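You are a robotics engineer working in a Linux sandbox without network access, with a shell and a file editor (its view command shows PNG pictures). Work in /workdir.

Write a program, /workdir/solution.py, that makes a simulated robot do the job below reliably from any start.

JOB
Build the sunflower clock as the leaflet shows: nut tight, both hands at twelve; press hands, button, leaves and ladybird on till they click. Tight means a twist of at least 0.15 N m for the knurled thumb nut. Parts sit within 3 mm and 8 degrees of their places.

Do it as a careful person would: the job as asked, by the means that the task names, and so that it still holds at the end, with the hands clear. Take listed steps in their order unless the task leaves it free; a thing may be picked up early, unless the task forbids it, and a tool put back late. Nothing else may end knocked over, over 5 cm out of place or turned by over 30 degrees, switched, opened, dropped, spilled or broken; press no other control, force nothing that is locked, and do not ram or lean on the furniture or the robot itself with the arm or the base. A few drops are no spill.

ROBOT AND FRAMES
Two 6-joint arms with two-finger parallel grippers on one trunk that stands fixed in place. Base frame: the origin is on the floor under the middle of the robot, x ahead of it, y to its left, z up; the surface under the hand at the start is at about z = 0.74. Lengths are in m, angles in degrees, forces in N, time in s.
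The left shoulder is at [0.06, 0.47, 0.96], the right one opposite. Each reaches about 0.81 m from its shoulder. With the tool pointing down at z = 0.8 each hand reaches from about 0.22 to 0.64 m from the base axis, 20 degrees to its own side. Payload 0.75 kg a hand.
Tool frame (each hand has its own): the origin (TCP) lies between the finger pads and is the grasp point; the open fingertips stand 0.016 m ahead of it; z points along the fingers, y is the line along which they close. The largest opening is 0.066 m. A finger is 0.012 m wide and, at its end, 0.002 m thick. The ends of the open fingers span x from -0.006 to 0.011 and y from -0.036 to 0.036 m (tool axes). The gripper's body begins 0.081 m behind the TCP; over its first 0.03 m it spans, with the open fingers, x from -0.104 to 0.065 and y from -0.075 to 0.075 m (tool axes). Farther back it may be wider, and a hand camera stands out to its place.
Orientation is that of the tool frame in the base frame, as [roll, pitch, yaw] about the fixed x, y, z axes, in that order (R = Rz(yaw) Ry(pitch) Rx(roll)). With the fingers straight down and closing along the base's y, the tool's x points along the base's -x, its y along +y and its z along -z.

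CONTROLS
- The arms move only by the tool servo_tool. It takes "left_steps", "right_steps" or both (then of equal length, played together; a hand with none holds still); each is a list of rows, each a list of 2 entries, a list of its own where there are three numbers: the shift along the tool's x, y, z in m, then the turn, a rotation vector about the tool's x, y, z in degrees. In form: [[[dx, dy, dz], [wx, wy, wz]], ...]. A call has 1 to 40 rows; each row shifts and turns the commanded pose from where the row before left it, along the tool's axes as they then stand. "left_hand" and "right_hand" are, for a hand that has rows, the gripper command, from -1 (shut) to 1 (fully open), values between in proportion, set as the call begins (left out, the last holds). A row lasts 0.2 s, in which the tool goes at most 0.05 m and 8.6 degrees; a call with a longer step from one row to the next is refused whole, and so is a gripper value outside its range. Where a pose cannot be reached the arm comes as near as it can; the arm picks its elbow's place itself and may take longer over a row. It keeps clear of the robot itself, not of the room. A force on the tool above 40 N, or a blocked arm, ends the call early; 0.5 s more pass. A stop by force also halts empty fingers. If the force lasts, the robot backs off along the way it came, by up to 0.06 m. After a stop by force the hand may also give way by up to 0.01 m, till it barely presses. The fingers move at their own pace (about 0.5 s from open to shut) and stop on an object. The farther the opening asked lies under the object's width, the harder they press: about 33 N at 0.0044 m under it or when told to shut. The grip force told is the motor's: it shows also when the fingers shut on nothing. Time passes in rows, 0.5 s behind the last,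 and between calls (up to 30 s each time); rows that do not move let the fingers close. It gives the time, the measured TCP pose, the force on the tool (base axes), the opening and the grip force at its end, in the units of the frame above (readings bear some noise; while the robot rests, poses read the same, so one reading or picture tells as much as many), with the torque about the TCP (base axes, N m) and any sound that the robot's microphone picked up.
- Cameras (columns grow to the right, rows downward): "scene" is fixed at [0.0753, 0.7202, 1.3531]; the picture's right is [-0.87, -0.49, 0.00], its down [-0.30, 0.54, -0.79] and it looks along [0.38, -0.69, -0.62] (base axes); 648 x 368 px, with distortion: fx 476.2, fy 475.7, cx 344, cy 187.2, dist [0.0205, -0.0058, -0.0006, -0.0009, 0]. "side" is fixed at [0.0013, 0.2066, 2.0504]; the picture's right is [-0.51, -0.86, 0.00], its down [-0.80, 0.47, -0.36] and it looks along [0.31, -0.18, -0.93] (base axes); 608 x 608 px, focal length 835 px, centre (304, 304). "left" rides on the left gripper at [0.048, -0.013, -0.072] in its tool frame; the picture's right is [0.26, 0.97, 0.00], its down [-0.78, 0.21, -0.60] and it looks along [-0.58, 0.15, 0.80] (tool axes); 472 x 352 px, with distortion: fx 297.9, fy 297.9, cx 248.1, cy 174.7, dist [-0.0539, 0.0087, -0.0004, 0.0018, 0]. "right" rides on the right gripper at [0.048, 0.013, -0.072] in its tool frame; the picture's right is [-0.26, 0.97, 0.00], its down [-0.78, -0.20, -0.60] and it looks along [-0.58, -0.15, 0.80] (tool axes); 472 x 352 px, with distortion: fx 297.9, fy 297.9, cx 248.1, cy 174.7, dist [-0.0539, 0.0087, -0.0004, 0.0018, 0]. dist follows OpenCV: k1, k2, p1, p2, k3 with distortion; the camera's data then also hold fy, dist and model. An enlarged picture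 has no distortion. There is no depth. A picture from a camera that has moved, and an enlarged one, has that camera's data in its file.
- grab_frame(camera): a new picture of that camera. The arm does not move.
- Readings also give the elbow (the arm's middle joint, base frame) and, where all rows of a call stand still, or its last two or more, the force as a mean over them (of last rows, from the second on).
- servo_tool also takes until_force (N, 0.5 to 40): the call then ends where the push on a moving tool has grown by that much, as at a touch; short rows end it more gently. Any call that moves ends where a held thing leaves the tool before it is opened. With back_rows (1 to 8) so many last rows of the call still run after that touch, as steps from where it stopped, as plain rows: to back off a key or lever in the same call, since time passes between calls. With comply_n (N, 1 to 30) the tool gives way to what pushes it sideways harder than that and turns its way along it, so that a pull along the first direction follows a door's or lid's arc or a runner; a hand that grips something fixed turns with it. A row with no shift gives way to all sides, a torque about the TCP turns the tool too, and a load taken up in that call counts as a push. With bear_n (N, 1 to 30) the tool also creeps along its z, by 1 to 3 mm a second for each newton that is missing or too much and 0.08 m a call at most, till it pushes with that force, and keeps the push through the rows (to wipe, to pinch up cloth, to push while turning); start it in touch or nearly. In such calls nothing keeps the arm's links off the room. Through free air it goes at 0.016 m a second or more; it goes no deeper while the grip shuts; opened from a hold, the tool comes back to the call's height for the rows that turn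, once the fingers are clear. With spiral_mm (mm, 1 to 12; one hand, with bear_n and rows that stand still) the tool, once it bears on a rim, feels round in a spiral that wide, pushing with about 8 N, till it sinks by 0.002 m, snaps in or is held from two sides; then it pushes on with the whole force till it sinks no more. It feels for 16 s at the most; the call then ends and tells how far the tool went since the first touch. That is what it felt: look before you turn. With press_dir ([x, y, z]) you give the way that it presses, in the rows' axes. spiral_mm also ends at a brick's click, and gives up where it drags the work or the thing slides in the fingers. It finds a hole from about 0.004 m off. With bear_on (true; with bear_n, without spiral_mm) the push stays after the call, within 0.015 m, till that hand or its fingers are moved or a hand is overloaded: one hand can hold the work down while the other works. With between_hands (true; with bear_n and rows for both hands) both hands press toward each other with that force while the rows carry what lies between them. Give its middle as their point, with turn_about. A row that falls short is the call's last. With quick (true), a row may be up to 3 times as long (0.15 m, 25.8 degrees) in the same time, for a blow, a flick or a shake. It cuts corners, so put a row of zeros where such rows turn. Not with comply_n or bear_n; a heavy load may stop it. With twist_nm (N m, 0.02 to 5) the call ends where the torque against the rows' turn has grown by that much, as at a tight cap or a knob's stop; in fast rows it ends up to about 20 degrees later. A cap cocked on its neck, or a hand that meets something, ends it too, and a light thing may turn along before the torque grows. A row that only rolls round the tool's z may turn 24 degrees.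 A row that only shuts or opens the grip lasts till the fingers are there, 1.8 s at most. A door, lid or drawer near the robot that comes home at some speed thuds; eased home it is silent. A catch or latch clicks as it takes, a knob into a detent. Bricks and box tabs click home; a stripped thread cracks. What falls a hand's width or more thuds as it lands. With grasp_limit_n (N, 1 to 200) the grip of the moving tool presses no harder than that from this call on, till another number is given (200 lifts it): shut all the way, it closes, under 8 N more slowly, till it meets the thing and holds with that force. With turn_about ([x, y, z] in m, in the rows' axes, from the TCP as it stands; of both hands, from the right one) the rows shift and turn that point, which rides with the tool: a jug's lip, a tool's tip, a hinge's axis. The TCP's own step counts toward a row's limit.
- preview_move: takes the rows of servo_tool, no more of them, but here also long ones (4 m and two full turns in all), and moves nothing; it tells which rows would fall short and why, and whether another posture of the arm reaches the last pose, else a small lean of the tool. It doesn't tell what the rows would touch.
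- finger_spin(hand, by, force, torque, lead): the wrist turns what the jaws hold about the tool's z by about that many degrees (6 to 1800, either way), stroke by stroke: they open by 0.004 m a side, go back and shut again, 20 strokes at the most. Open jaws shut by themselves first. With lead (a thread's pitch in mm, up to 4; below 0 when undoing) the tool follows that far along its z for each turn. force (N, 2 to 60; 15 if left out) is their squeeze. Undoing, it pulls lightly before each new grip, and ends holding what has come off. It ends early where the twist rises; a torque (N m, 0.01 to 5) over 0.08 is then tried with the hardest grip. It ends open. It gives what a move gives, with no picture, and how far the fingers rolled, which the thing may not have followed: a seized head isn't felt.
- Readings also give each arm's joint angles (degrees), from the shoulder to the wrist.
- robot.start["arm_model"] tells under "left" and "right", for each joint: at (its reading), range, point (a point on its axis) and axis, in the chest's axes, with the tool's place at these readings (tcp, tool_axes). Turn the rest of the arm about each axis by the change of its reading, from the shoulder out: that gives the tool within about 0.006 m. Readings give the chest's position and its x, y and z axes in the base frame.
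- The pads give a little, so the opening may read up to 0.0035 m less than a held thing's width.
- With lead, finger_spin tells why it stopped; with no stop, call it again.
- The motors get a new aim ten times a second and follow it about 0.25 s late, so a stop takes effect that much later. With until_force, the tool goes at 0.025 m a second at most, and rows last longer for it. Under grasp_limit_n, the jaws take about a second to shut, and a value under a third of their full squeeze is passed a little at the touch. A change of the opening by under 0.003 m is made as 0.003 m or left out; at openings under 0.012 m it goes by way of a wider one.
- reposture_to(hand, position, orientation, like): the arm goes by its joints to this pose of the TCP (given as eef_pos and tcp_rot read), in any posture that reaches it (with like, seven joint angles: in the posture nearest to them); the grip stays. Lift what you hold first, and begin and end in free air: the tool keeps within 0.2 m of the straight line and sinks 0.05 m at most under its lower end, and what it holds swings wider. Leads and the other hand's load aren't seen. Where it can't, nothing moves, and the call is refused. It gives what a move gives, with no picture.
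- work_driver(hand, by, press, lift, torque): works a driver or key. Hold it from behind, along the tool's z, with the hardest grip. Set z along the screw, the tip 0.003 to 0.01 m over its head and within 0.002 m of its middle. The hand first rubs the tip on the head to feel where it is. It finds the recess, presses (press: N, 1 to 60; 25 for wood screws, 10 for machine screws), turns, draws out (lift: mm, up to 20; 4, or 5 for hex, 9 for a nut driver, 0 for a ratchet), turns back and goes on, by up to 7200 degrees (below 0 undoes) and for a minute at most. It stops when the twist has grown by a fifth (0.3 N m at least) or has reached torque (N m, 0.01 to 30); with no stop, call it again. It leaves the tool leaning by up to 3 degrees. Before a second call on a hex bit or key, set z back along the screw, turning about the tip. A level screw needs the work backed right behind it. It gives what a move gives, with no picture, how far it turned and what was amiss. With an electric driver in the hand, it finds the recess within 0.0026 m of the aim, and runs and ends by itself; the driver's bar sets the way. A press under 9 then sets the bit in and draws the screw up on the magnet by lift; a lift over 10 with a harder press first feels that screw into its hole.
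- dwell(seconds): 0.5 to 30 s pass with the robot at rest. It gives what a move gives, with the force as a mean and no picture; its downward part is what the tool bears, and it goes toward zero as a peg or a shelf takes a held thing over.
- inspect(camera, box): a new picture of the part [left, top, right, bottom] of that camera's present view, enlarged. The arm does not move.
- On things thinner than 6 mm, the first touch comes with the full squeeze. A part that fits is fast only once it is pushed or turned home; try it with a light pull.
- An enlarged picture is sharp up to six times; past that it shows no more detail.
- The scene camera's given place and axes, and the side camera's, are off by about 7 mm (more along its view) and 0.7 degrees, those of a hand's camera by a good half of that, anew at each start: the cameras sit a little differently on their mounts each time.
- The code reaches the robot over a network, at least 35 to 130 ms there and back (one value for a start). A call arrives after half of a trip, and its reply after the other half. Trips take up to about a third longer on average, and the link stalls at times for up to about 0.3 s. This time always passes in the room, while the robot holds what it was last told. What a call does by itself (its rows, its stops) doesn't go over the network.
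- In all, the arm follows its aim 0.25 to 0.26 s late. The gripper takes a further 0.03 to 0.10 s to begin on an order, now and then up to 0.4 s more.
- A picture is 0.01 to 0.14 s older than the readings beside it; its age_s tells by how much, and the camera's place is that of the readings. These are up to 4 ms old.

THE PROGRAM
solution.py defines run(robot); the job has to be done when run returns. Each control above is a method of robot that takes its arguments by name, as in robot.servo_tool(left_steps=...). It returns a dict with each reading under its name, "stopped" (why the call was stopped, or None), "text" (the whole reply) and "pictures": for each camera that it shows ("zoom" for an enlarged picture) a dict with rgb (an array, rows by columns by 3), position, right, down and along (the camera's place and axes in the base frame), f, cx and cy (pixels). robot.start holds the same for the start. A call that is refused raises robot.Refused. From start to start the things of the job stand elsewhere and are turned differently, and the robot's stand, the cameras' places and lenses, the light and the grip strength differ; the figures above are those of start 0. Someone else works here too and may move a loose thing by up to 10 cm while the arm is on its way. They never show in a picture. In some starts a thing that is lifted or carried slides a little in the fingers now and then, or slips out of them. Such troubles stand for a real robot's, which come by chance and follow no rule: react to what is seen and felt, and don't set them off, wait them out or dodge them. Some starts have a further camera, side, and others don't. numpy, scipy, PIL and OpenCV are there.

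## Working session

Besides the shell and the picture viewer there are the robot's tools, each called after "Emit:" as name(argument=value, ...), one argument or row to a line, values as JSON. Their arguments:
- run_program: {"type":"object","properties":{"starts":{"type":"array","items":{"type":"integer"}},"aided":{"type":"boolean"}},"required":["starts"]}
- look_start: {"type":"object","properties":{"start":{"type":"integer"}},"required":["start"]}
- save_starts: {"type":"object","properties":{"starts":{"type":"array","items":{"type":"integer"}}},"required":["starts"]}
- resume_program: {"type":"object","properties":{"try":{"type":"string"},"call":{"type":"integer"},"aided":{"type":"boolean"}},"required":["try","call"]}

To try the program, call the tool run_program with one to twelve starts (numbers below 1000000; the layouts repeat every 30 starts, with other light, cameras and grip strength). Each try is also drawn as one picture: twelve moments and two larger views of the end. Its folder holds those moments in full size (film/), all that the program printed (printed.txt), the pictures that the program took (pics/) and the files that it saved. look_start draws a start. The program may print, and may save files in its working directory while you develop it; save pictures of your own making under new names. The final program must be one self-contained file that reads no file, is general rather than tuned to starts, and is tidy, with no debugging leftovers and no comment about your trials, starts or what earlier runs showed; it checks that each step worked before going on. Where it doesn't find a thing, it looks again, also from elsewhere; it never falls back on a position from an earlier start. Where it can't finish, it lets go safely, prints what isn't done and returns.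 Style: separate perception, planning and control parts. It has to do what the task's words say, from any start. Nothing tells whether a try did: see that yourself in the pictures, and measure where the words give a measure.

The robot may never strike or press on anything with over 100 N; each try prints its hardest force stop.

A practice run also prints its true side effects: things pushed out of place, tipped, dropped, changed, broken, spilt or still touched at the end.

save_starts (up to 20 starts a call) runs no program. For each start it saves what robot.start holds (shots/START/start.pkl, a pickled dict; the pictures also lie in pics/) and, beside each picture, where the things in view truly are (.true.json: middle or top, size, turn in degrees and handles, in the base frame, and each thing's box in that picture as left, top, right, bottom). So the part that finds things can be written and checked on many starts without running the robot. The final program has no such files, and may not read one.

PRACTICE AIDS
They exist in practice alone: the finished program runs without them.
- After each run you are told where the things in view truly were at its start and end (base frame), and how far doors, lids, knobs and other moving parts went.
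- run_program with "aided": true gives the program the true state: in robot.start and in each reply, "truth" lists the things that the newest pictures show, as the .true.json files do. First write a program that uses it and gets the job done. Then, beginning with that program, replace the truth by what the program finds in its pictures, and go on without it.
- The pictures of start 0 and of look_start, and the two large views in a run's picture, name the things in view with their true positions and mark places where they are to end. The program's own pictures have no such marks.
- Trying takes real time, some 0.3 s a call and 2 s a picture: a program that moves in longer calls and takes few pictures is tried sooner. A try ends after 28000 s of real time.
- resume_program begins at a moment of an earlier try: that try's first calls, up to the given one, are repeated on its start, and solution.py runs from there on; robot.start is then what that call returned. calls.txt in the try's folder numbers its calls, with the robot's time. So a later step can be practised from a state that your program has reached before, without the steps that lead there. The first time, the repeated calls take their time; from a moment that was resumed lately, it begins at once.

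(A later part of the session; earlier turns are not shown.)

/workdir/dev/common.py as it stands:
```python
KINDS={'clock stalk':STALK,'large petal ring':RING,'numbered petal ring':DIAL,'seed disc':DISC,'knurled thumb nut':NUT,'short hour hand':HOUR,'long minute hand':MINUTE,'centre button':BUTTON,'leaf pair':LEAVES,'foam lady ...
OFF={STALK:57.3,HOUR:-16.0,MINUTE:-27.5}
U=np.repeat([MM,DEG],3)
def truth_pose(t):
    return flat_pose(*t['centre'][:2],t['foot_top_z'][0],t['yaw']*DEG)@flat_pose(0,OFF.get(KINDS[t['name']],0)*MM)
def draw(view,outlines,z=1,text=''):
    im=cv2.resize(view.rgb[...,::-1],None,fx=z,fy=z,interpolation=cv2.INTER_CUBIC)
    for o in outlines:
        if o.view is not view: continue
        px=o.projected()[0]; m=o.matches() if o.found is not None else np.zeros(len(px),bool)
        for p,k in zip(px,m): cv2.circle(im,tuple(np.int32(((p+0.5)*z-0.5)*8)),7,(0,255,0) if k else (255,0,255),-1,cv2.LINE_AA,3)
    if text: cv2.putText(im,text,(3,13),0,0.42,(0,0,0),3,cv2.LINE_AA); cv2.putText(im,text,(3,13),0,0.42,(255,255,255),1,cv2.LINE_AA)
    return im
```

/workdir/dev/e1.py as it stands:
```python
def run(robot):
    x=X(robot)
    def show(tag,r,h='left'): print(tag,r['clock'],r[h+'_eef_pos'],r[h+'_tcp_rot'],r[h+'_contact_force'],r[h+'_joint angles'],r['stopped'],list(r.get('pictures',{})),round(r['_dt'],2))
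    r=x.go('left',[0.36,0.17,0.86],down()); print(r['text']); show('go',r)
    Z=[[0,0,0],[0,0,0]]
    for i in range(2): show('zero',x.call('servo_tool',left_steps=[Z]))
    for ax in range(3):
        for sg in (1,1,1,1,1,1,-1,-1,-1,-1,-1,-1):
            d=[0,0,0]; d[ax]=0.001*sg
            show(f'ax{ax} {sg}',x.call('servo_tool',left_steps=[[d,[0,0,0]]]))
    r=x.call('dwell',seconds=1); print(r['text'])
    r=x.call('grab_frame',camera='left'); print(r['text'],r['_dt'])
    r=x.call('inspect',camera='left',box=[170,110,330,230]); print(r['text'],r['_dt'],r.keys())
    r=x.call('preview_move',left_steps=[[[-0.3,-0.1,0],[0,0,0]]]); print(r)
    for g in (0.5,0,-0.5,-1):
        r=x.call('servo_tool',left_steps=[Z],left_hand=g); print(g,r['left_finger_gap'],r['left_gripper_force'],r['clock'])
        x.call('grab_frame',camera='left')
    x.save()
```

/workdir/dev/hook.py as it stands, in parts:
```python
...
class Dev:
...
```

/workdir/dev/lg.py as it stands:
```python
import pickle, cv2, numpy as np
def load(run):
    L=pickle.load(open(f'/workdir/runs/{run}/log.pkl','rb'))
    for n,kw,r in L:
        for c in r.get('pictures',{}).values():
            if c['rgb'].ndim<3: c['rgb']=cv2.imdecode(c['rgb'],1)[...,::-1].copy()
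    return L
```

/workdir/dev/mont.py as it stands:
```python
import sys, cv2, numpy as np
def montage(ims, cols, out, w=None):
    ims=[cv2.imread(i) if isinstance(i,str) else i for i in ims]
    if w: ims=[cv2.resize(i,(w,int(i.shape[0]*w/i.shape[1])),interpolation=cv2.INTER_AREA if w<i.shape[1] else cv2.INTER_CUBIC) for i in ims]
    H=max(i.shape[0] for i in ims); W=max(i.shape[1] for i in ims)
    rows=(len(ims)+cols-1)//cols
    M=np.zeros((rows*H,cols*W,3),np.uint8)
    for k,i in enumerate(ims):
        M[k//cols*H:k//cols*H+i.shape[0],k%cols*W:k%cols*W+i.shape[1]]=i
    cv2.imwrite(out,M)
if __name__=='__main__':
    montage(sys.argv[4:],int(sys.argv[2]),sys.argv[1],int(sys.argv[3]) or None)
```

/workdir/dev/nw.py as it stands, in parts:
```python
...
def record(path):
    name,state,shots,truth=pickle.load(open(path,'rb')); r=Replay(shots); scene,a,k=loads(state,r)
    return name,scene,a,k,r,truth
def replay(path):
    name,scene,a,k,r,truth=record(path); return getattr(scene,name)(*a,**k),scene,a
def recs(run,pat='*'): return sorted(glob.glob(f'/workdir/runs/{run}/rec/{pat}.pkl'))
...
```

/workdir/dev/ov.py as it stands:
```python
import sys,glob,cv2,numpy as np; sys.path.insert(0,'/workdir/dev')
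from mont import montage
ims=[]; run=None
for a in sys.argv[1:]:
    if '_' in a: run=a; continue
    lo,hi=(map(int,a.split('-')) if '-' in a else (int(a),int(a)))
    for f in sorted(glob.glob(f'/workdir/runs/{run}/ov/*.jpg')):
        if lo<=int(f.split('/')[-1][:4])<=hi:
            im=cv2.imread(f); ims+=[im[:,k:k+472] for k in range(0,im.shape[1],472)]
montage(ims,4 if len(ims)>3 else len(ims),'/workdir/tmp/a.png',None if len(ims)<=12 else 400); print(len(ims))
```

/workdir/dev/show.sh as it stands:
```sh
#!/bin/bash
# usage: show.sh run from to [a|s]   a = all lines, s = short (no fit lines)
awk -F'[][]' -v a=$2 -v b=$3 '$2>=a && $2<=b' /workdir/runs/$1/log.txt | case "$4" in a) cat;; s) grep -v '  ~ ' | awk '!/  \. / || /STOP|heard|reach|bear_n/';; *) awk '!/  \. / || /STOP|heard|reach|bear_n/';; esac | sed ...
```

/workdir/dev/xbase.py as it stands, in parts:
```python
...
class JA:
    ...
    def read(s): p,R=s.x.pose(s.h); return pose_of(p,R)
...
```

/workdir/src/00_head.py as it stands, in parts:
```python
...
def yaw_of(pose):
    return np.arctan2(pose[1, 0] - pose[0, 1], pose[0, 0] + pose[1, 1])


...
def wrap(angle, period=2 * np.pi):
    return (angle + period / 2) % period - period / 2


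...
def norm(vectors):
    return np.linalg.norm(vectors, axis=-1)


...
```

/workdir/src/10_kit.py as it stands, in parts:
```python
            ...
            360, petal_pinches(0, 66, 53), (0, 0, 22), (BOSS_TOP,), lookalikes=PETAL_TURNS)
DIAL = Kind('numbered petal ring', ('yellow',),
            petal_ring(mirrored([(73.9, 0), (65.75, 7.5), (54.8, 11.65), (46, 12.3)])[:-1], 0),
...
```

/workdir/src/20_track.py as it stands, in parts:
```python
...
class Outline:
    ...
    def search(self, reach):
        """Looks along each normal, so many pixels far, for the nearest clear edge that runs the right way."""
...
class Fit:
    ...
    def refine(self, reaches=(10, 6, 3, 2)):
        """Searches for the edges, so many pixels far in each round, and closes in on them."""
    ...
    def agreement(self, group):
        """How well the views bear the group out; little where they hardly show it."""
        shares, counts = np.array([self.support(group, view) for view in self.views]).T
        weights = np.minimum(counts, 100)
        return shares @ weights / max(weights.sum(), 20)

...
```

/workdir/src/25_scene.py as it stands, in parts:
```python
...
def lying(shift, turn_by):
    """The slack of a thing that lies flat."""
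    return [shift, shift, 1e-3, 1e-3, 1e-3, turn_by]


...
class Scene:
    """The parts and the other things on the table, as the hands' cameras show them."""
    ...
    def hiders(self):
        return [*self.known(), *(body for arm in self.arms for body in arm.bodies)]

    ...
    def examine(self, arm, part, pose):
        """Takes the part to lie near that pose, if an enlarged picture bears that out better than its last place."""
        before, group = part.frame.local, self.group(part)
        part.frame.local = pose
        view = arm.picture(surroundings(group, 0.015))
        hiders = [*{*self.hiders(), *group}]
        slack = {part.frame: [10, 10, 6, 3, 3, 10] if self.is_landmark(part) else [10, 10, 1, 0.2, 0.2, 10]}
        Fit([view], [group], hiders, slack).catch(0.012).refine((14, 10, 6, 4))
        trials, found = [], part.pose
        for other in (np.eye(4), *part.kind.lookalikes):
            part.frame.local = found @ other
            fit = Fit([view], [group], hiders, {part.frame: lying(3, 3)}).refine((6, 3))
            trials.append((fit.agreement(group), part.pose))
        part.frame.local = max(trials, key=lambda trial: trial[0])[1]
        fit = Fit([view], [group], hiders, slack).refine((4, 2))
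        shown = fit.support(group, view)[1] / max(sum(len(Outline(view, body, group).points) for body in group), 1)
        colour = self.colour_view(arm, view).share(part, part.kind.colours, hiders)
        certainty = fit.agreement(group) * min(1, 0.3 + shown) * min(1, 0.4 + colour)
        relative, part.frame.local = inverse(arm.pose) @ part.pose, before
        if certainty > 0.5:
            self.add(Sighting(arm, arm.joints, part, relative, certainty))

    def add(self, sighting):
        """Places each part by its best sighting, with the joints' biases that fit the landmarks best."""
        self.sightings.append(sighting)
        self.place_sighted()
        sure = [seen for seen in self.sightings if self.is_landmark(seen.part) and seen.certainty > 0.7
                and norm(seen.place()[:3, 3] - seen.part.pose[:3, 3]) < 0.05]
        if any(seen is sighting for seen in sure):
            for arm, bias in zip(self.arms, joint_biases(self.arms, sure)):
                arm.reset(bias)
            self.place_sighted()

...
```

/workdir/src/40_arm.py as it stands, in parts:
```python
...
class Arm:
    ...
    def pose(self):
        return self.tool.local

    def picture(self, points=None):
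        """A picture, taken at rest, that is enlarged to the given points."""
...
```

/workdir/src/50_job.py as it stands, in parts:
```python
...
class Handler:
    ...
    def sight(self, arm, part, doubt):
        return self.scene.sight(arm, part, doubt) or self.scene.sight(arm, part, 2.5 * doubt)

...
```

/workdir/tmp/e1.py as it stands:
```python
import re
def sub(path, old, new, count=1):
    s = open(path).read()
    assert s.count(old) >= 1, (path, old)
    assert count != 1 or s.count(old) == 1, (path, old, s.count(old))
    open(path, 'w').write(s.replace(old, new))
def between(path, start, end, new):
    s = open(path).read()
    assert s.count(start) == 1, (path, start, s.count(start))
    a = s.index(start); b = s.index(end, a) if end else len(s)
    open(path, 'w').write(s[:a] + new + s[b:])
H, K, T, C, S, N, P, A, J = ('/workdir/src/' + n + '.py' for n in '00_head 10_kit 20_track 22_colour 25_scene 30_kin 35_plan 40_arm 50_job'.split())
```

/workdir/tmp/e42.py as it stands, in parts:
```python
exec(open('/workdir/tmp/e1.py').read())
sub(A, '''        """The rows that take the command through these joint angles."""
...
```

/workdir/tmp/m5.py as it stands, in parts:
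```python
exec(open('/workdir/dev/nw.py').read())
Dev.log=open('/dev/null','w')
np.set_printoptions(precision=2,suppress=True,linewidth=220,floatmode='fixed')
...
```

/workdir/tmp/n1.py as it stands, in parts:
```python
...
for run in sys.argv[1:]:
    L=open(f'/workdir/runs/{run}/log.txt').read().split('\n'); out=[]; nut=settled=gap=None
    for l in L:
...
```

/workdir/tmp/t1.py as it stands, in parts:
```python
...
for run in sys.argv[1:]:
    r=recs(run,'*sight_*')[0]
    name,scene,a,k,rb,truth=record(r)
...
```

```bash
cd /workdir && n=$(grep -m1 '>> step minute' runs/030_start5/log.txt | awk -F'[][]' '{print $2}'); W=150 dev/show.sh 030_start5 $n 1523 s | grep -v settled | tail -62
```

```text
[1312] >> post_lookout left minute hand 
[1317] >> post_lookout right minute hand 
[1326] on post [-0.1 -0. 79.2] yaw -6.8 tilt 1.4
[1326] >> take minute hand right tilt 0 cost 1.9
[1335] on post [-0.2 -0.1 79.7] yaw -6.8 tilt 0.7
[1340] on post [-0.1 -0.2 79.6] yaw -6.8 tilt 0.2
[1345] on post [-0.1 -0.1 79.3] yaw -6.9 tilt 0.2
[1360] on post [-0.1 -0.1 79.1] yaw -6.9 tilt 0.4
[1365] on post [-0.1 -0. 79.1] yaw -6.9 tilt 0.6
[1365] >> post_lookout left minute hand 
[1374] at [-0.1 0. 0.1 0.3 0.8 -6.9] h 79.1 corr [0.4 -0.1 0.2 -0.1 -0.2 0.1] [-1. 0.2 0.5 -0.2 -0.1 -0.1]
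[1374] gate 94 end
[1374] gate 88 end
[1374] >> lower
[1379] at [-0.1 -0.1 0.2 0.3 0.7 -4.6] h 79.2 corr [0.5 0.1 0.2 -0.4 -0.2 0.5] [-0.4 1.6 0. -0.4 -0.1 0.5]
[1384] at [-0.1 -0.1 0.2 0.3 -0. -4.5] h 79.2 corr [1. -1.7 0.3 -0.4 -0.1 0.6] [-0.1 0.7 -0.2 -0.3 0.1 0.6]
[1389] at [-0. -0.1 0.1 0.2 -0.4 -4.7] h 79.1 corr [1.1 -2.2 -0.2 0.1 -0.1 0.6] [-0.2 0.4 -0.2 -0. -0. 0.4]
[1390] . servo_ r 15 {'bear_n': 20, 'press_dir': [-0.0297778952612369, 0.00878682449140245, 0.9995179181331207]} t 1701.70 F [-2.1, -2.2, 20.7] [-1.08
[1395] at [-0. 0. 0.1 0.2 -0.3 -5.7] h 79.1 corr [0.9 -1.6 -0.1 0.1 -0.1 0.4] [-0.7 -0. 0.3 -0.1 -0. 0.2]
[1396] . servo_ r 15 {'bear_n': 26, 'press_dir': [-0.034920977877581756, 0.005924625846178821, 0.9993725151877332]} t 1709.20 F [-3.9, -6.3, 29.4] [-3
[1401] at [0.2 0.3 -0.5 0.8 0.5 -6.] h 78.5 corr [1.4 -0.9 -0.3 -0.1 0. 0.3] [-0.1 0.3 0.1 -0.2 -0.1 0.1]
[1402] . servo_ r 15 {'bear_n': 30, 'press_dir': [-0.03406428691235346, 0.00741714769375663, 0.9993921203798046]} t 1717.10 F [-4.0, -6.5, 32.6] [-2.4
[1407] ? FAILED watch_minute+stalk 0.08 0.70 0.05 0.64 tries 3
[1407] ? FAILED watch_minute+stalk 0.10 0.71 tries 3
[1407] ? FAILED watch_minute+stalk 0.35 0.64 tries 3
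[1415] ? FAILED watch_minute+stalk 0.14 0.73 0.18 0.73 tries 7
[1417] at [0.9 2.2 -3.7 3.3 0.9 -5.3] h 75.3 corr [1.1 0.9 2. -0.8 0.2 0.3] [-0.1 -0.9 0.3 -1.4 0.5 0.1]
[1417] >> release
[1423] on post [-0.1 -0. 79.] yaw -6.3 tilt 1.2
[1423] >> inspect_seat minute hand
[1423] >> post_lookout left minute hand 
[1428] >> post_lookout right minute hand 
[1437] on post [-0.1 0. 79.2] yaw -6.4 tilt 1.4
[1437] >> take minute hand right tilt 0 cost 1.8
[1446] on post [-0.1 -0.1 79.8] yaw -6.7 tilt 0.5
[1451] on post [-0.1 -0.2 79.7] yaw -6.9 tilt 0.4
[1459] on post [-0.1 -0.2 79.4] yaw -6.9 tilt 0.4
[1464] on post [-0.2 -0.2 79.4] yaw -6.9 tilt 0.6
[1464] >> post_lookout left minute hand 
[1473] at [-0.1 -0.1 0.2 0.3 0.3 -6.8] h 79.2 corr [0.1 -0.1 0.5 -0. -0.1 0.1] [-0.3 -0. 0.1 -0.2 0.1 -0.1]
[1473] gate 94 end
[1473] gate 88 end
[1473] >> lower
[1478] at [-0.1 -0.2 0.2 0.3 0.5 -4.3] h 79.2 corr [-0.2 -0.7 -0. -0.2 -0.3 0.6] [-1.2 1.2 0.8 -0.2 -0. 0.4]
[1483] at [-0.1 -0.2 0.2 0.2 -0. -4.4] h 79.2 corr [1.1 -1.6 -0.2 -0.1 -0.2 0.8] [-0.5 0.3 0. -0.1 0.1 0.5]
[1488] at [-0. -0.2 0.2 0.2 0.1 -4.4] h 79.2 corr [1.5 -2.3 -0.2 0.1 -0.1 0.8] [-0.2 0.2 0.1 0. 0.1 0.5]
[1489] . servo_ r 15 {'bear_n': 20, 'press_dir': [-0.02858056502996318, 0.0006668859517044448, 0.99959126975264]} t 1829.10 F [-2.2, -2.8, 22.0] [-0.9
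[1494] at [-0.1 -0.1 0.1 0.3 0.4 -5.6] h 79.1 corr [0.6 -2.1 -0.2 0.1 -0.1 0.5] [-0.7 -0.1 0.5 -0. -0. 0.2]
[1495] . servo_ r 15 {'bear_n': 26, 'press_dir': [-0.03516689399635517, -0.006371436113040412, 0.9993611431151936]} t 1836.60 F [-3.6, -7.0, 26.1] [-2
[1500] at [0. 0.6 -0.5 0.7 0.2 -6.1] h 78.5 corr [1.2 -0.1 -0.6 -0.1 0.1 0.3] [-0.5 0.6 1. -0.2 -0. 0.1]
[1501] . servo_ r 15 {'bear_n': 30, 'press_dir': [-0.03729940413762013, -7.057616384504128e-05, 0.9993041326192861]} t 1844.80 F [-5.1, -7.7, 34.3] [-
[1506] ? FAILED watch_minute+stalk 0.11 0.64 0.06 0.64 tries 3
[1506] ? FAILED watch_minute+stalk 0.14 0.70 tries 3
[1506] ? FAILED watch_minute+stalk 0.28 0.60 tries 3
[1514] ? FAILED watch_minute+stalk 0.25 0.68 0.31 0.65 tries 7
[1516] at [0.7 3.6 -5.8 4. 3.9 -5.9] h 73.2 corr [1.4 1. 2.4 -0.8 0.3 0.2] [-0.4 -0.8 0.3 -1.3 1. 0.1]
[1516] >> release
[1522] on post [-0. -0.1 79.2] yaw -6.3 tilt 0.3
[1522] !! setback step the minute hand is not home
[1523] truth stalk [332.22 -10.8 740.] -134.00 tilt 0 mine [332.32 -10.8 739.99] -133.70
[1523] truth minute hand [0.02 0.17 79.] -6.0 tilt 0 age 0 mine [-0.01 -0.14 79.19] -6.3 0.3
[1523] >> let_go left
```

```bash
cd /workdir && n=$(grep -m1 '>> step minute' runs/030_start5/log.txt | awk -F'[][]' '{print $2}'); W=190 dev/show.sh 030_start5 $n 1312 s | grep -v settled | head -50; for r in runs/029* runs/030*; do echo -n "$(basename $r) "; grep -E 'truth (hour|minute|leaves)' $r/log.txt | tail -3 | awk '{for(i=1;i<=NF;i++) if($i=="tilt") printf "%s ", $(i-1)}'; echo; done
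```

```text
[1222] truth stalk [328.93 -0.25 740.] -169.00 tilt 0 mine [329.34 0.03 739.99] -167.92
[1222] truth hour hand [0.55 0.06 69.] 2.0 tilt 0 age 0 mine [-0.06 -0.11 69.2] 0.7 0.3
[1222] >> step minute hand
[1222] >> place_stalk minute hand
[1222] >> take minute hand right tilt 0 cost 1.4
[1246] hold [-0. -0.1 -0.2 -0.4 0.1 -10.4] gap 16.1
[1250] hold [0. -0. -0.2 -0.5 -0.1 -10.5] gap 16.1
[1252] >> post_lookout left minute hand 
[1261] at [1.4 -2.2 29.7 -0.2 0.4 -0.2] h 108.7 corr [-0.1 -0.1 -0.5 0.2 -0. 0.1] [-0.1 0.2 0.2 -0.2 0. -0.1]
[1261] >> aim 
[1269] at [-1.1 -1.4 20.4 0.4 0.9 -0.4] h 99.4 corr [0.2 -0.3 -0.3 0.1 -0.1 0.1] [-0.3 0.1 -0.1 -0.2 0. -0.1]
[1274] at [0.1 0.8 9.8 1.4 0.2 -0.5] h 88.8 corr [-0.1 -0.3 -0.3 -0. -0.1 0.2] [-0.2 0.2 -0.1 -0.2 0. -0.2]
[1274] gate 94 end
[1274] >> aim 
[1280] at [-0.7 -0.9 11.7 1. 0.3 -0.7] h 90.7 corr [0.2 -0.2 -0.6 0. -0.1 0.2] [-0.4 0.1 -0.1 -0.2 -0. -0.1]
[1285] at [0.2 0.4 3.4 1.4 -0.3 -0.6] h 82.4 corr [-0.1 -0.5 -0.4 -0. -0.1 0.2] [-0.3 -0. 0.1 -0.2 -0. -0.2]
[1285] gate 88 end
[1285] >> lower
[1290] at [-0.3 -0.3 1.3 -0.3 0.1 0.1] h 80.3 corr [-0.3 -0.7 -0.5 0. -0.1 0.2] [-0.5 -0.2 0.6 -0.1 -0.1 -0.1]
[1291] . servo_ r 15 {'bear_n': 20, 'press_dir': [0.02010393656384737, 0.002799679066447487, 0.9997939755428426]} t 1575.70 F [-2.7, -5.7, 19.7] [-1.36, -1.81, 15.85] M [-0.13, 0.18, 0.07] g
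[1296] ? FAILED watch_minute+stalk 0.24 0.79 0.27 0.72 tries 3
[1296] ? FAILED watch_minute+stalk 0.27 0.84 tries 3
[1296] ? FAILED watch_minute+stalk 0.44 0.77 tries 3
[1304] ? FAILED watch_minute+stalk 0.29 0.81 0.35 0.70 tries 7
[1304] ? FAILED watch_minute+stalk 0.43 0.85 tries 7
[1306] at [1.3 -2.6 -0.2 -3.1 2.6 -2.1] h 78.8 corr [0.2 -0.9 2.5 -0.1 0.2 0.2] [0.4 -0.1 1.7 -0.3 0.1 0.]
[1306] >> release
[1312] on post [-0.1 0.1 79.] yaw -6.8 tilt 1.2
[1312] >> inspect_seat minute hand
[1312] >> post_lookout left minute hand 
029_start12 -2.0 -2.0 -1.0 
029_start13 0.0 -1.0 179.0 
029_start2 1.0 0.0 -180.0 
029_start22 -1.0 -2.0 180.0 
029_start26 0.0 0.0 180.0 
029_start3 -1.0 -1.0 -2.0 
029_start5 
029_start9 
030_start11 -2.0 -1.0 -180.0 
030_start16 
030_start17 1.0 0.0 179.0 
030_start25 1.0 -1.0 0.0 
030_start4 
030_start5 -5.0 2.0 -5.0 
030_start6 2.0 1.0 -1.0 
030_start9 -1.0 -1.0 0.0 
```

```bash
cd /workdir && grep -E '^\[(1291|1292)\]' runs/030_start5/log.txt | cut -c100-420; for r in runs/029* runs/030*; do echo -n "$(basename $r) "; grep -E 'bear_n' $r/log.txt | sed -E "s/.*'bear_n': ([0-9]+).* F \[([^]]*)\].*gap ([0-9.]+)(.*)/\1:\2:g\3\4/; s/heard:/ /; s/, / /g" | awk '{printf "%s | ", substr($0,1,42)}' | cut -c1-330; echo; done; python3 dev/ov.py 030_start5 1290 1296 1304
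```

```text
97939755428426]} t 1575.70 F [-2.7, -5.7, 19.7] [-1.36, -1.81, 15.85] M [-0.13, 0.18, 0.07] gap 15.90  heard: snap
61129395131389], 'orientation': [178.4997495725952, -0.5911046052640117, 111.19179774726543], 'like': [59.97936663315635, 44.0849220364496, 0.0, 61.03523904716958, -0.4626111932867837, 73.31384222551607, 128.87540779610313]} t 1576.60 F [0.8, 0.6, -1.0]  M [0.18, -0.14, 0.0] gap 15.80  
029_start12 20:-2.0 -2.4 20.6:g16.70    snap | 20:-0.9 1.8 20.2:g16.70    snap | 20:-2.1 4.3 20.7:g13.70    snap | 20:-2.0 4.2 21.3:g19.80    snap | 20:-3.2 4.5 20.8:g20.50    snap | 

029_start13 20:0.4 -0.3 21.0:g16.20    snap | 20:-1.9 -3.4 20.6:g16.80    snap | 20:-1.9 -2.6 21.6:g13.40    snap | 20:-2.4 4.1 21.1:g19.30    snap | 

029_start2 20:-1.3 -2.7 19.8:g16.60    snap | 20:-0.6 -1.9 20.3:g17.00    snap | 20:-0.2 1.3 23.9:g13.70    snap | 20:-2.8 2.6 18.4:g19.20    snap | 20:-3.8 5.8 20.8:g21.80    snap | 

029_start22 20:-2.5 -3.7 20.5:g17.00    snap | 20:-2.6 -4.1 20.7:g17.00    snap | 20:-2.2 3.2 19.4:g13.80    snap | 20:-2.9 6.3 20.3:g19.40    snap | 

029_start26 20:-3.7 -5.0 17.9:g16.80    snap | 20:-0.8 -2.0 22.2:g16.80    snap | 20:-0.6 -0.9 20.3:g13.60    snap | 20:-2.5 3.7 21.0:g19.60    snap | 

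029_start3 20:-1.8 -4.0 20.6:g16.70    snap | 20:-0.9 -2.7 20.4:g16.70    snap | 20:-1.1 -3.3 21.0:g13.70    snap | 20:-3.9 6.7 22.3:g19.40    snap | 

029_start5 
029_start9 
030_start11 20:-2.3 -4.7 22.0:g16.40    snap | 20:-3.6 -6.0 21.8:g16.80    snap | 20:-0.1 -1.3 21.3:g13.90    snap | 20:-3.5 5.3 21.8:g19.50    snap | 

030_start16 
030_start17 20:-1.0 -2.0 21.3:g16.70    snap | 20:-3.1 -4.0 20.2:g16.50    snap | 20:-2.4 3.0 20.6:g13.70    snap | 20:-3.0 5.6 21.3:g19.50    snap | 20:-3.3 4.7 20.7:g20.70    snap | 

030_start25 20:-2.3 -5.3 21.4:g16.20    snap | 20:-0.4 -1.9 22.2:g16.80    snap | 20:-3.7 -5.0 20.9:g13.90    snap | 20:-4.4 6.8 20.3:g19.60    snap | 20:-2.6 4.1 21.3:g21.80    snap | 

030_start4 
030_start5 20:-2.6 -5.4 20.3:g16.30    snap | 20:-2.7 -5.7 19.7:g15.90    snap | 20:-2.1 -2.2 20.7:g16.80   | 26:-3.9 -6.3 29.4:g16.90   | 30:-4.0 -6.5 32.6:g16.20   | 20:-2.2 -2.8 22.0:g16.80   | 26:-3.6 -7.0 26.1:g16.90   | 30:-5.1 -7.7 34.3:g16.20   | 20:-2.1 -3.7 21.4:g16.80   | 26:-3.3 -3.9 28.9:g16.90   | 30:-3.8 -6.6 33.7:g16.20   |

030_start6 20:0.0 -1.4 19.9:g16.80    snap | 20:-3.5 -4.8 19.8:g16.80    snap | 20:-2.8 -4.5 19.1:g13.90    snap | 20:-2.9 4.8 20.9:g19.50    snap | 20:-4.1 5.8 20.7:g20.80    snap | 

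030_start9 20:-0.3 2.6 20.8:g17.20    snap | 20:-2.4 2.9 20.5:g17.20    snap | 20:-1.6 -3.4 19.9:g13.80    snap | 20:-2.5 5.0 22.6:g19.70    snap | 20:-3.6 4.3 21.4:g20.90    snap | 

10
```

View /workdir/tmp/a.png

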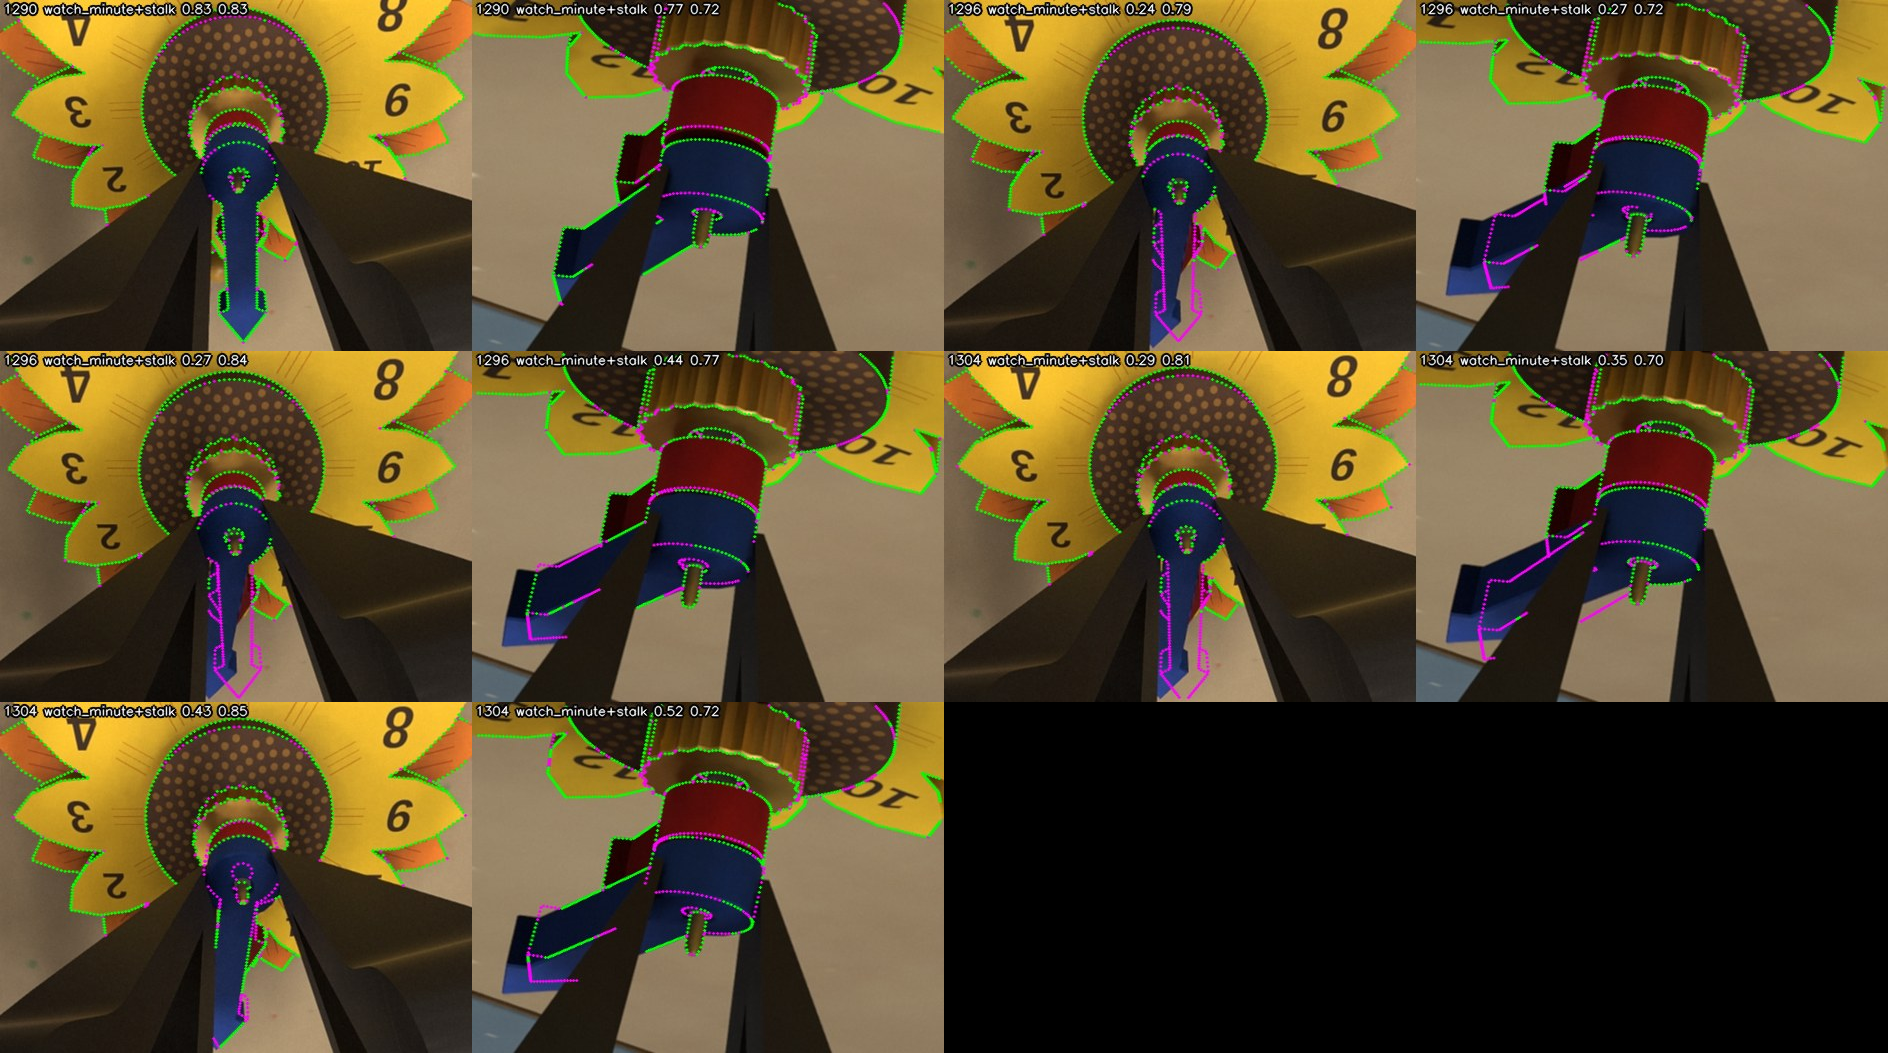

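```bash
cd /workdir && cat > tmp/h1.py <<'EOF'
exec(open('/workdir/dev/nw.py').read())
import re
Dev.log=open('/dev/null','w')
np.set_printoptions(precision=1)
for run in sys.argv[1:]:
    L=open(f'/workdir/runs/{run}/log.txt').read()
    for what in ('hour','minute'):
        out=[]
        for r in recs(run,f'*sight_held_{what}')[:4]:
            call=int(os.path.basename(r)[:4]); name,scene,a,k,rb,truth=record(r); arm,part=a[:2]
            h=part.frame.local; y=h[:3,1]
            m=re.search(r'\[(%d|%d|%d|%d)\]    hold \[([^\]]*)\]'%(call,call+1,call+2,call+3),L)
            dy=m[2].split()[-1] if m else '?'
            out.append(f"{call} {arm.side[0]} p{h[:2,3]/MM} z{h[2,3]/MM:.1f} dir{np.degrees(np.arctan2(y[1],y[0])):.0f} g{arm.gap/MM:.1f} d{dy}")
        if out: print(run[:3],run[9:],what[0],' | '.join(out).replace('  ',' '))
EOF
python3 tmp/h1.py $(ls runs | grep -E '^0(29|30)') | cut -c1-230
```

```text
029 12 h 574 r p[ 4.8 -0.3] z18.7 dir-179 g16.3 d0.1 | 577 r p[ 4.6 -0.3] z19.0 dir-179 g16.3 d0.1
029 12 m 680 l p[3.4 0.1] z18.3 dir-180 g16.3 d-0.2 | 683 l p[3.3 0.2] z18.5 dir-179 g16.3 d-0.2
029 13 h 163 r p[2.7 0.1] z17.4 dir179 g16.0 d0.1 | 166 r p[ 2.4 -0.3] z18.1 dir179 g16.0 d0.3 | 694 r p[ 2.9 -0.3] z19.2 dir177 g16.0 d0.2 | 698 r p[ 2.7 -0.5] z19.7 dir177 g16.0 d0.3
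029 13 m 810 r p[ 2.2 -0.2] z18.2 dir178 g16.2 d0. | 814 r p[ 2.2 -0.3] z18.3 dir178 g16.2 d0.
029 2 h 614 r p[ 5.5 -0.1] z19.1 dir177 g16.3 d0. | 618 r p[ 5.3 -0.2] z19.6 dir177 g16.3 d0.1
029 2 m 744 r p[ 3.7 -0.1] z18.0 dir-180 g16.3 d0. | 748 r p[ 3.5 -0.3] z18.4 dir180 g16.3 d0.1
029 22 h 623 r p[ 8.4 15.7] z20.8 dir-90 g48.1 d0.3 | 626 r p[ 8.6 15.7] z19.8 dir-90 g48.1 d0.3 | 644 r p[ 2. -0.3] z19.9 dir-179 g16.5 d-0. | 647 r p[ 2.1 -0.3] z19.6 dir-179 g16.5 d-0.1
029 22 m 760 r p[ 2.6 -0.4] z19.0 dir-180 g16.5 d-0. | 763 r p[ 2.7 -0.3] z18.5 dir-180 g16.5 d-0.1
029 26 h 982 r p[ 3.8 -0. ] z19.5 dir-179 g16.4 d0.1 | 985 r p[ 3.6 -0.2] z19.9 dir-179 g16.4 d0.1
029 26 m 1119 r p[4.2 0. ] z16.3 dir1 g16.2 d-0.1 | 1122 r p[ 4.3 -0.1] z16.4 dir1 g16.2 d0.2
029 3 h 627 r p[ 2. -0.4] z19.0 dir-180 g16.3 d-0.1 | 630 r p[ 2.1 -0.4] z18.7 dir-179 g16.3 d-0.1
029 3 m 787 r p[ 2.4 -0.6] z20.1 dir-2 g16.3 d0.8 | 790 r p[ 1.9 -0.2] z20.2 dir-2 g16.3 d0.8
029 9 h 130 l p[3.8 0.2] z19.5 dir-180 g16.7 d-0. | 133 l p[3.6 0.1] z19.8 dir-180 g16.7 d-0.
030 11 h 1300 r p[ 2.7 -0.4] z19.6 dir180 g16.0 d0.2 | 1304 r p[ 2.4 -0.5] z20.0 dir180 g16.0 d0.2
030 11 m 1399 r p[ 3.6 -0.4] z18.5 dir-180 g16.2 d0.3 | 1404 r p[ 3.6 -0.4] z18.1 dir-180 g16.2 d0.3
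030 16 h 236 r p[ 2.4 -0.4] z18.7 dir178 g16.4 d-0.1 | 240 r p[ 2.5 -0.4] z18.3 dir178 g16.4 d-0.1
030 17 h 210 r p[ 2.8 -0.2] z17.6 dir-180 g16.2 d0.1 | 214 r p[ 2.6 -0.3] z18.0 dir-180 g16.2 d0.2 | 927 r p[ 3.2 -0.3] z19.1 dir-179 g16.2 d0.1 | 932 r p[ 3. -0.3] z19.4 dir-179 g16.2 d0.
030 17 m 1008 r p[ 4.7 -0.3] z19.8 dir-1 g16.0 d0.3 | 1012 r p[ 4.4 -0.2] z20.1 dir-2 g16.0 d0.2
030 25 h 1089 r p[ 3.6 -0.4] z19.8 dir180 g16.3 d-0.1 | 1093 r p[ 3.6 -0.3] z19.4 dir180 g15.5 d-0.1 | 1095 r p[ 3.6 -0.3] z19.4 dir180 g15.5 d-0.1 | 1267 r p[ 3.4 -0.3] z20.4 dir180 g16.3 d0.1
030 25 m 1379 r p[ 2.8 -0.4] z19.2 dir179 g16.3 d0.3 | 1383 r p[ 2.9 -0.4] z18.7 dir179 g16.3 d0.3
030 5 h 1160 r p[ 2.2 -0.1] z17.6 dir180 g16.6 d0.1 | 1164 r p[ 1.8 -0.4] z18.1 dir180 g15.9 d0.1
030 5 m 1245 r p[ 4. -0.2] z19.9 dir-179 g16.1 d-10.4 | 1249 r p[ 4. -0.2] z20.1 dir-169 g16.1 d-10.5
030 6 h 940 r p[ 2.6 -0.3] z17.9 dir180 g16.3 d-0.1 | 944 r p[ 2.8 -0.4] z17.3 dir180 g16.3 d-0.1
030 6 m 1136 r p[ 3.3 -0.3] z19.7 dir179 g16.3 d0. | 1140 r p[ 3.2 -0.4] z19.8 dir179 g16.3 d0.
030 9 h 217 l p[3. 0.1] z17.5 dir180 g16.7 d-0. | 221 l p[2.9 0.1] z17.6 dir180 g16.7 d-0. | 862 l p[3.4 0.1] z18.3 dir-179 g16.7 d0. | 866 l p[3.4 0.1] z18.2 dir-179 g16.7 d0.
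030 9 m 965 l p[6.6 0.3] z19.0 dir-179 g16.7 d-0. | 969 l p[6.2 0.3] z19.7 dir-179 g16.7 d-0. | 992 l p[3.8 0. ] z18.5 dir180 g16.7 d-0. | 996 l p[3.6 0.1] z18.9 dir-180 g16.7 d-0.1
```

```bash
cd /workdir && cat > tmp/e43.py <<'EOF'
exec(open('/workdir/tmp/e1.py').read())
between(S, "        trials, found = [], part.pose\n", "        fit = Fit([view], [group], hiders, slack).refine((4, 2))", '''        clear = self.choose_turn(view, part, hiders)
''')
sub(S, "certainty = fit.agreement(group) * min(1, 0.3 + shown) * min(1, 0.4 + colour)", "certainty = fit.agreement(group) * min(1, 0.3 + shown) * min(1, 0.4 + colour) * (1 if clear else 0.65)")
sub(S, '''    def add(self, sighting):
''', '''    def choose_turn(self, view, part, hiders):
        """Gives the part the one of its lookalike poses that fits best; returns whether that is clearly the best."""
        trials, found, group = [], part.pose, self.group(part)
        for other in (np.eye(4), *part.kind.lookalikes):
            part.frame.local = found @ other
            fit = Fit([view], [group], hiders, {part.frame: lying(3, 3)}).refine((6, 3))
            trials.append((fit.agreement(group), part.pose))
        (best, part.frame.local), *others = sorted(trials, key=lambda trial: -trial[0])
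        self.margin = [round(best - a, 3) for a, _ in others[:2]]
        return all(best - agreement > 0.012 for agreement, _ in others)

    def add(self, sighting):
''')
EOF
python3 tmp/e43.py; cat > tmp/t2.py <<'EOF'
exec(open('/workdir/dev/nw.py').read())
Dev.log=open('/dev/null','w')
out=[]
_ct=Scene.choose_turn
def ct(s,view,part,hiders):
    r=_ct(s,view,part,hiders)
    if part.kind.lookalikes and part.kind in T and norm(part.pose[:2,3]-truth_pose(T[part.kind])[:2,3])<0.04:
        out.append(f"{part.kind.name[0]}{wrap(yaw_of(part.pose)-T[part.kind]['yaw']*DEG)/DEG:.0f}:{s.margin[0]:.3f}")
    return r
Scene.choose_turn=ct
for run in sys.argv[1:]:
    out.clear()
    truth=record(recs(run,'*sight_*')[0])[5]; T={KINDS[n]:t for n,t in truth.items() if n in KINDS}
    first=int(os.path.basename(recs(run,'*sight_*')[0])[:4])
    for r in recs(run,'*spot*'):
        if int(os.path.basename(r)[:4])<first:
            try: replay(r)
            except (IndexError,KeyError): out.append('x')
    print(run,*out)
    out.clear()
    for what in ('large','numbered'):
        for r in recs(run,'*_sight_'+what)[:4]:
            name,scene,a,k,rb,truth=record(r); T={KINDS[n]:t for n,t in truth.items() if n in KINDS}; arm,part=a[:2]
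            if part.loose and scene.sight(*a,**k):
                rb.k=0; view=arm.picture(); before=part.pose; scene.choose_turn(view,part,scene.hiders())
    print('   close',*out)
EOF
(python3 tmp/t2.py 030_start16 030_start11 > tmp/o1.txt 2>&1 &); python3 tmp/t2.py 030_start4 030_start25; sleep 20; cat tmp/o1.txt
```

```text
030_start4 l135:0.005 l1:0.055 l-0:0.063 l-1:0.066 h-0:0.609 l-1:0.063 l-0:0.084 n-60:0.000 m-1:0.412 x n2:0.081 n0:0.073 n0:0.067 n0:0.067 l0:0.051 l0:0.062 l0:0.048 n0:0.074
   close l0:0.074 l0:0.069 l0:0.076 l0:0.085 n0:0.100 n0:0.114 n0:0.111 n1:0.147
030_start25 l2:0.061 l2:0.061 l-0:0.044 l-0:0.051 l-0:0.049 n-0:0.087 h-1:0.678 l-0:0.034 l-0:0.007 n-0:0.080 m-1:0.547 n0:0.077 n0:0.076 n0:0.072 n0:0.069 l0:0.061 n0:0.109 l0:0.047
   close l1:0.055 l1:0.074 l1:0.072 l-0:0.072 n0:0.083 n0:0.096 n0:0.110 n0:0.118
030_start16 l3:0.056 l4:0.062 l1:0.083 n1:0.087 m1:0.488 h2:0.645 n1:0.078 n1:0.079 l-59:0.003 n1:0.083 n-4:0.082 n-0:0.113 n0:0.074 n0:0.077 n0:0.079
   close l0:0.062 l0:0.072 l0:0.066 l-0:0.079
030_start11 l2:0.060 l2:0.054 l0:0.052 l0:0.066 l0:0.001 n1:0.077 m1:0.524 h1:0.744 n1:0.084 l0:0.073 n1:0.077 n53:0.006 n4:0.091 n4:0.085 l-150:0.000 n1:0.078 n1:0.082 l-0:0.048 n0:0.100
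   close l-0:0.060 l-0:0.068 l-0:0.072 l-0:0.070 n1:0.101 n1:0.113 n1:0.121 n0:0.127
```

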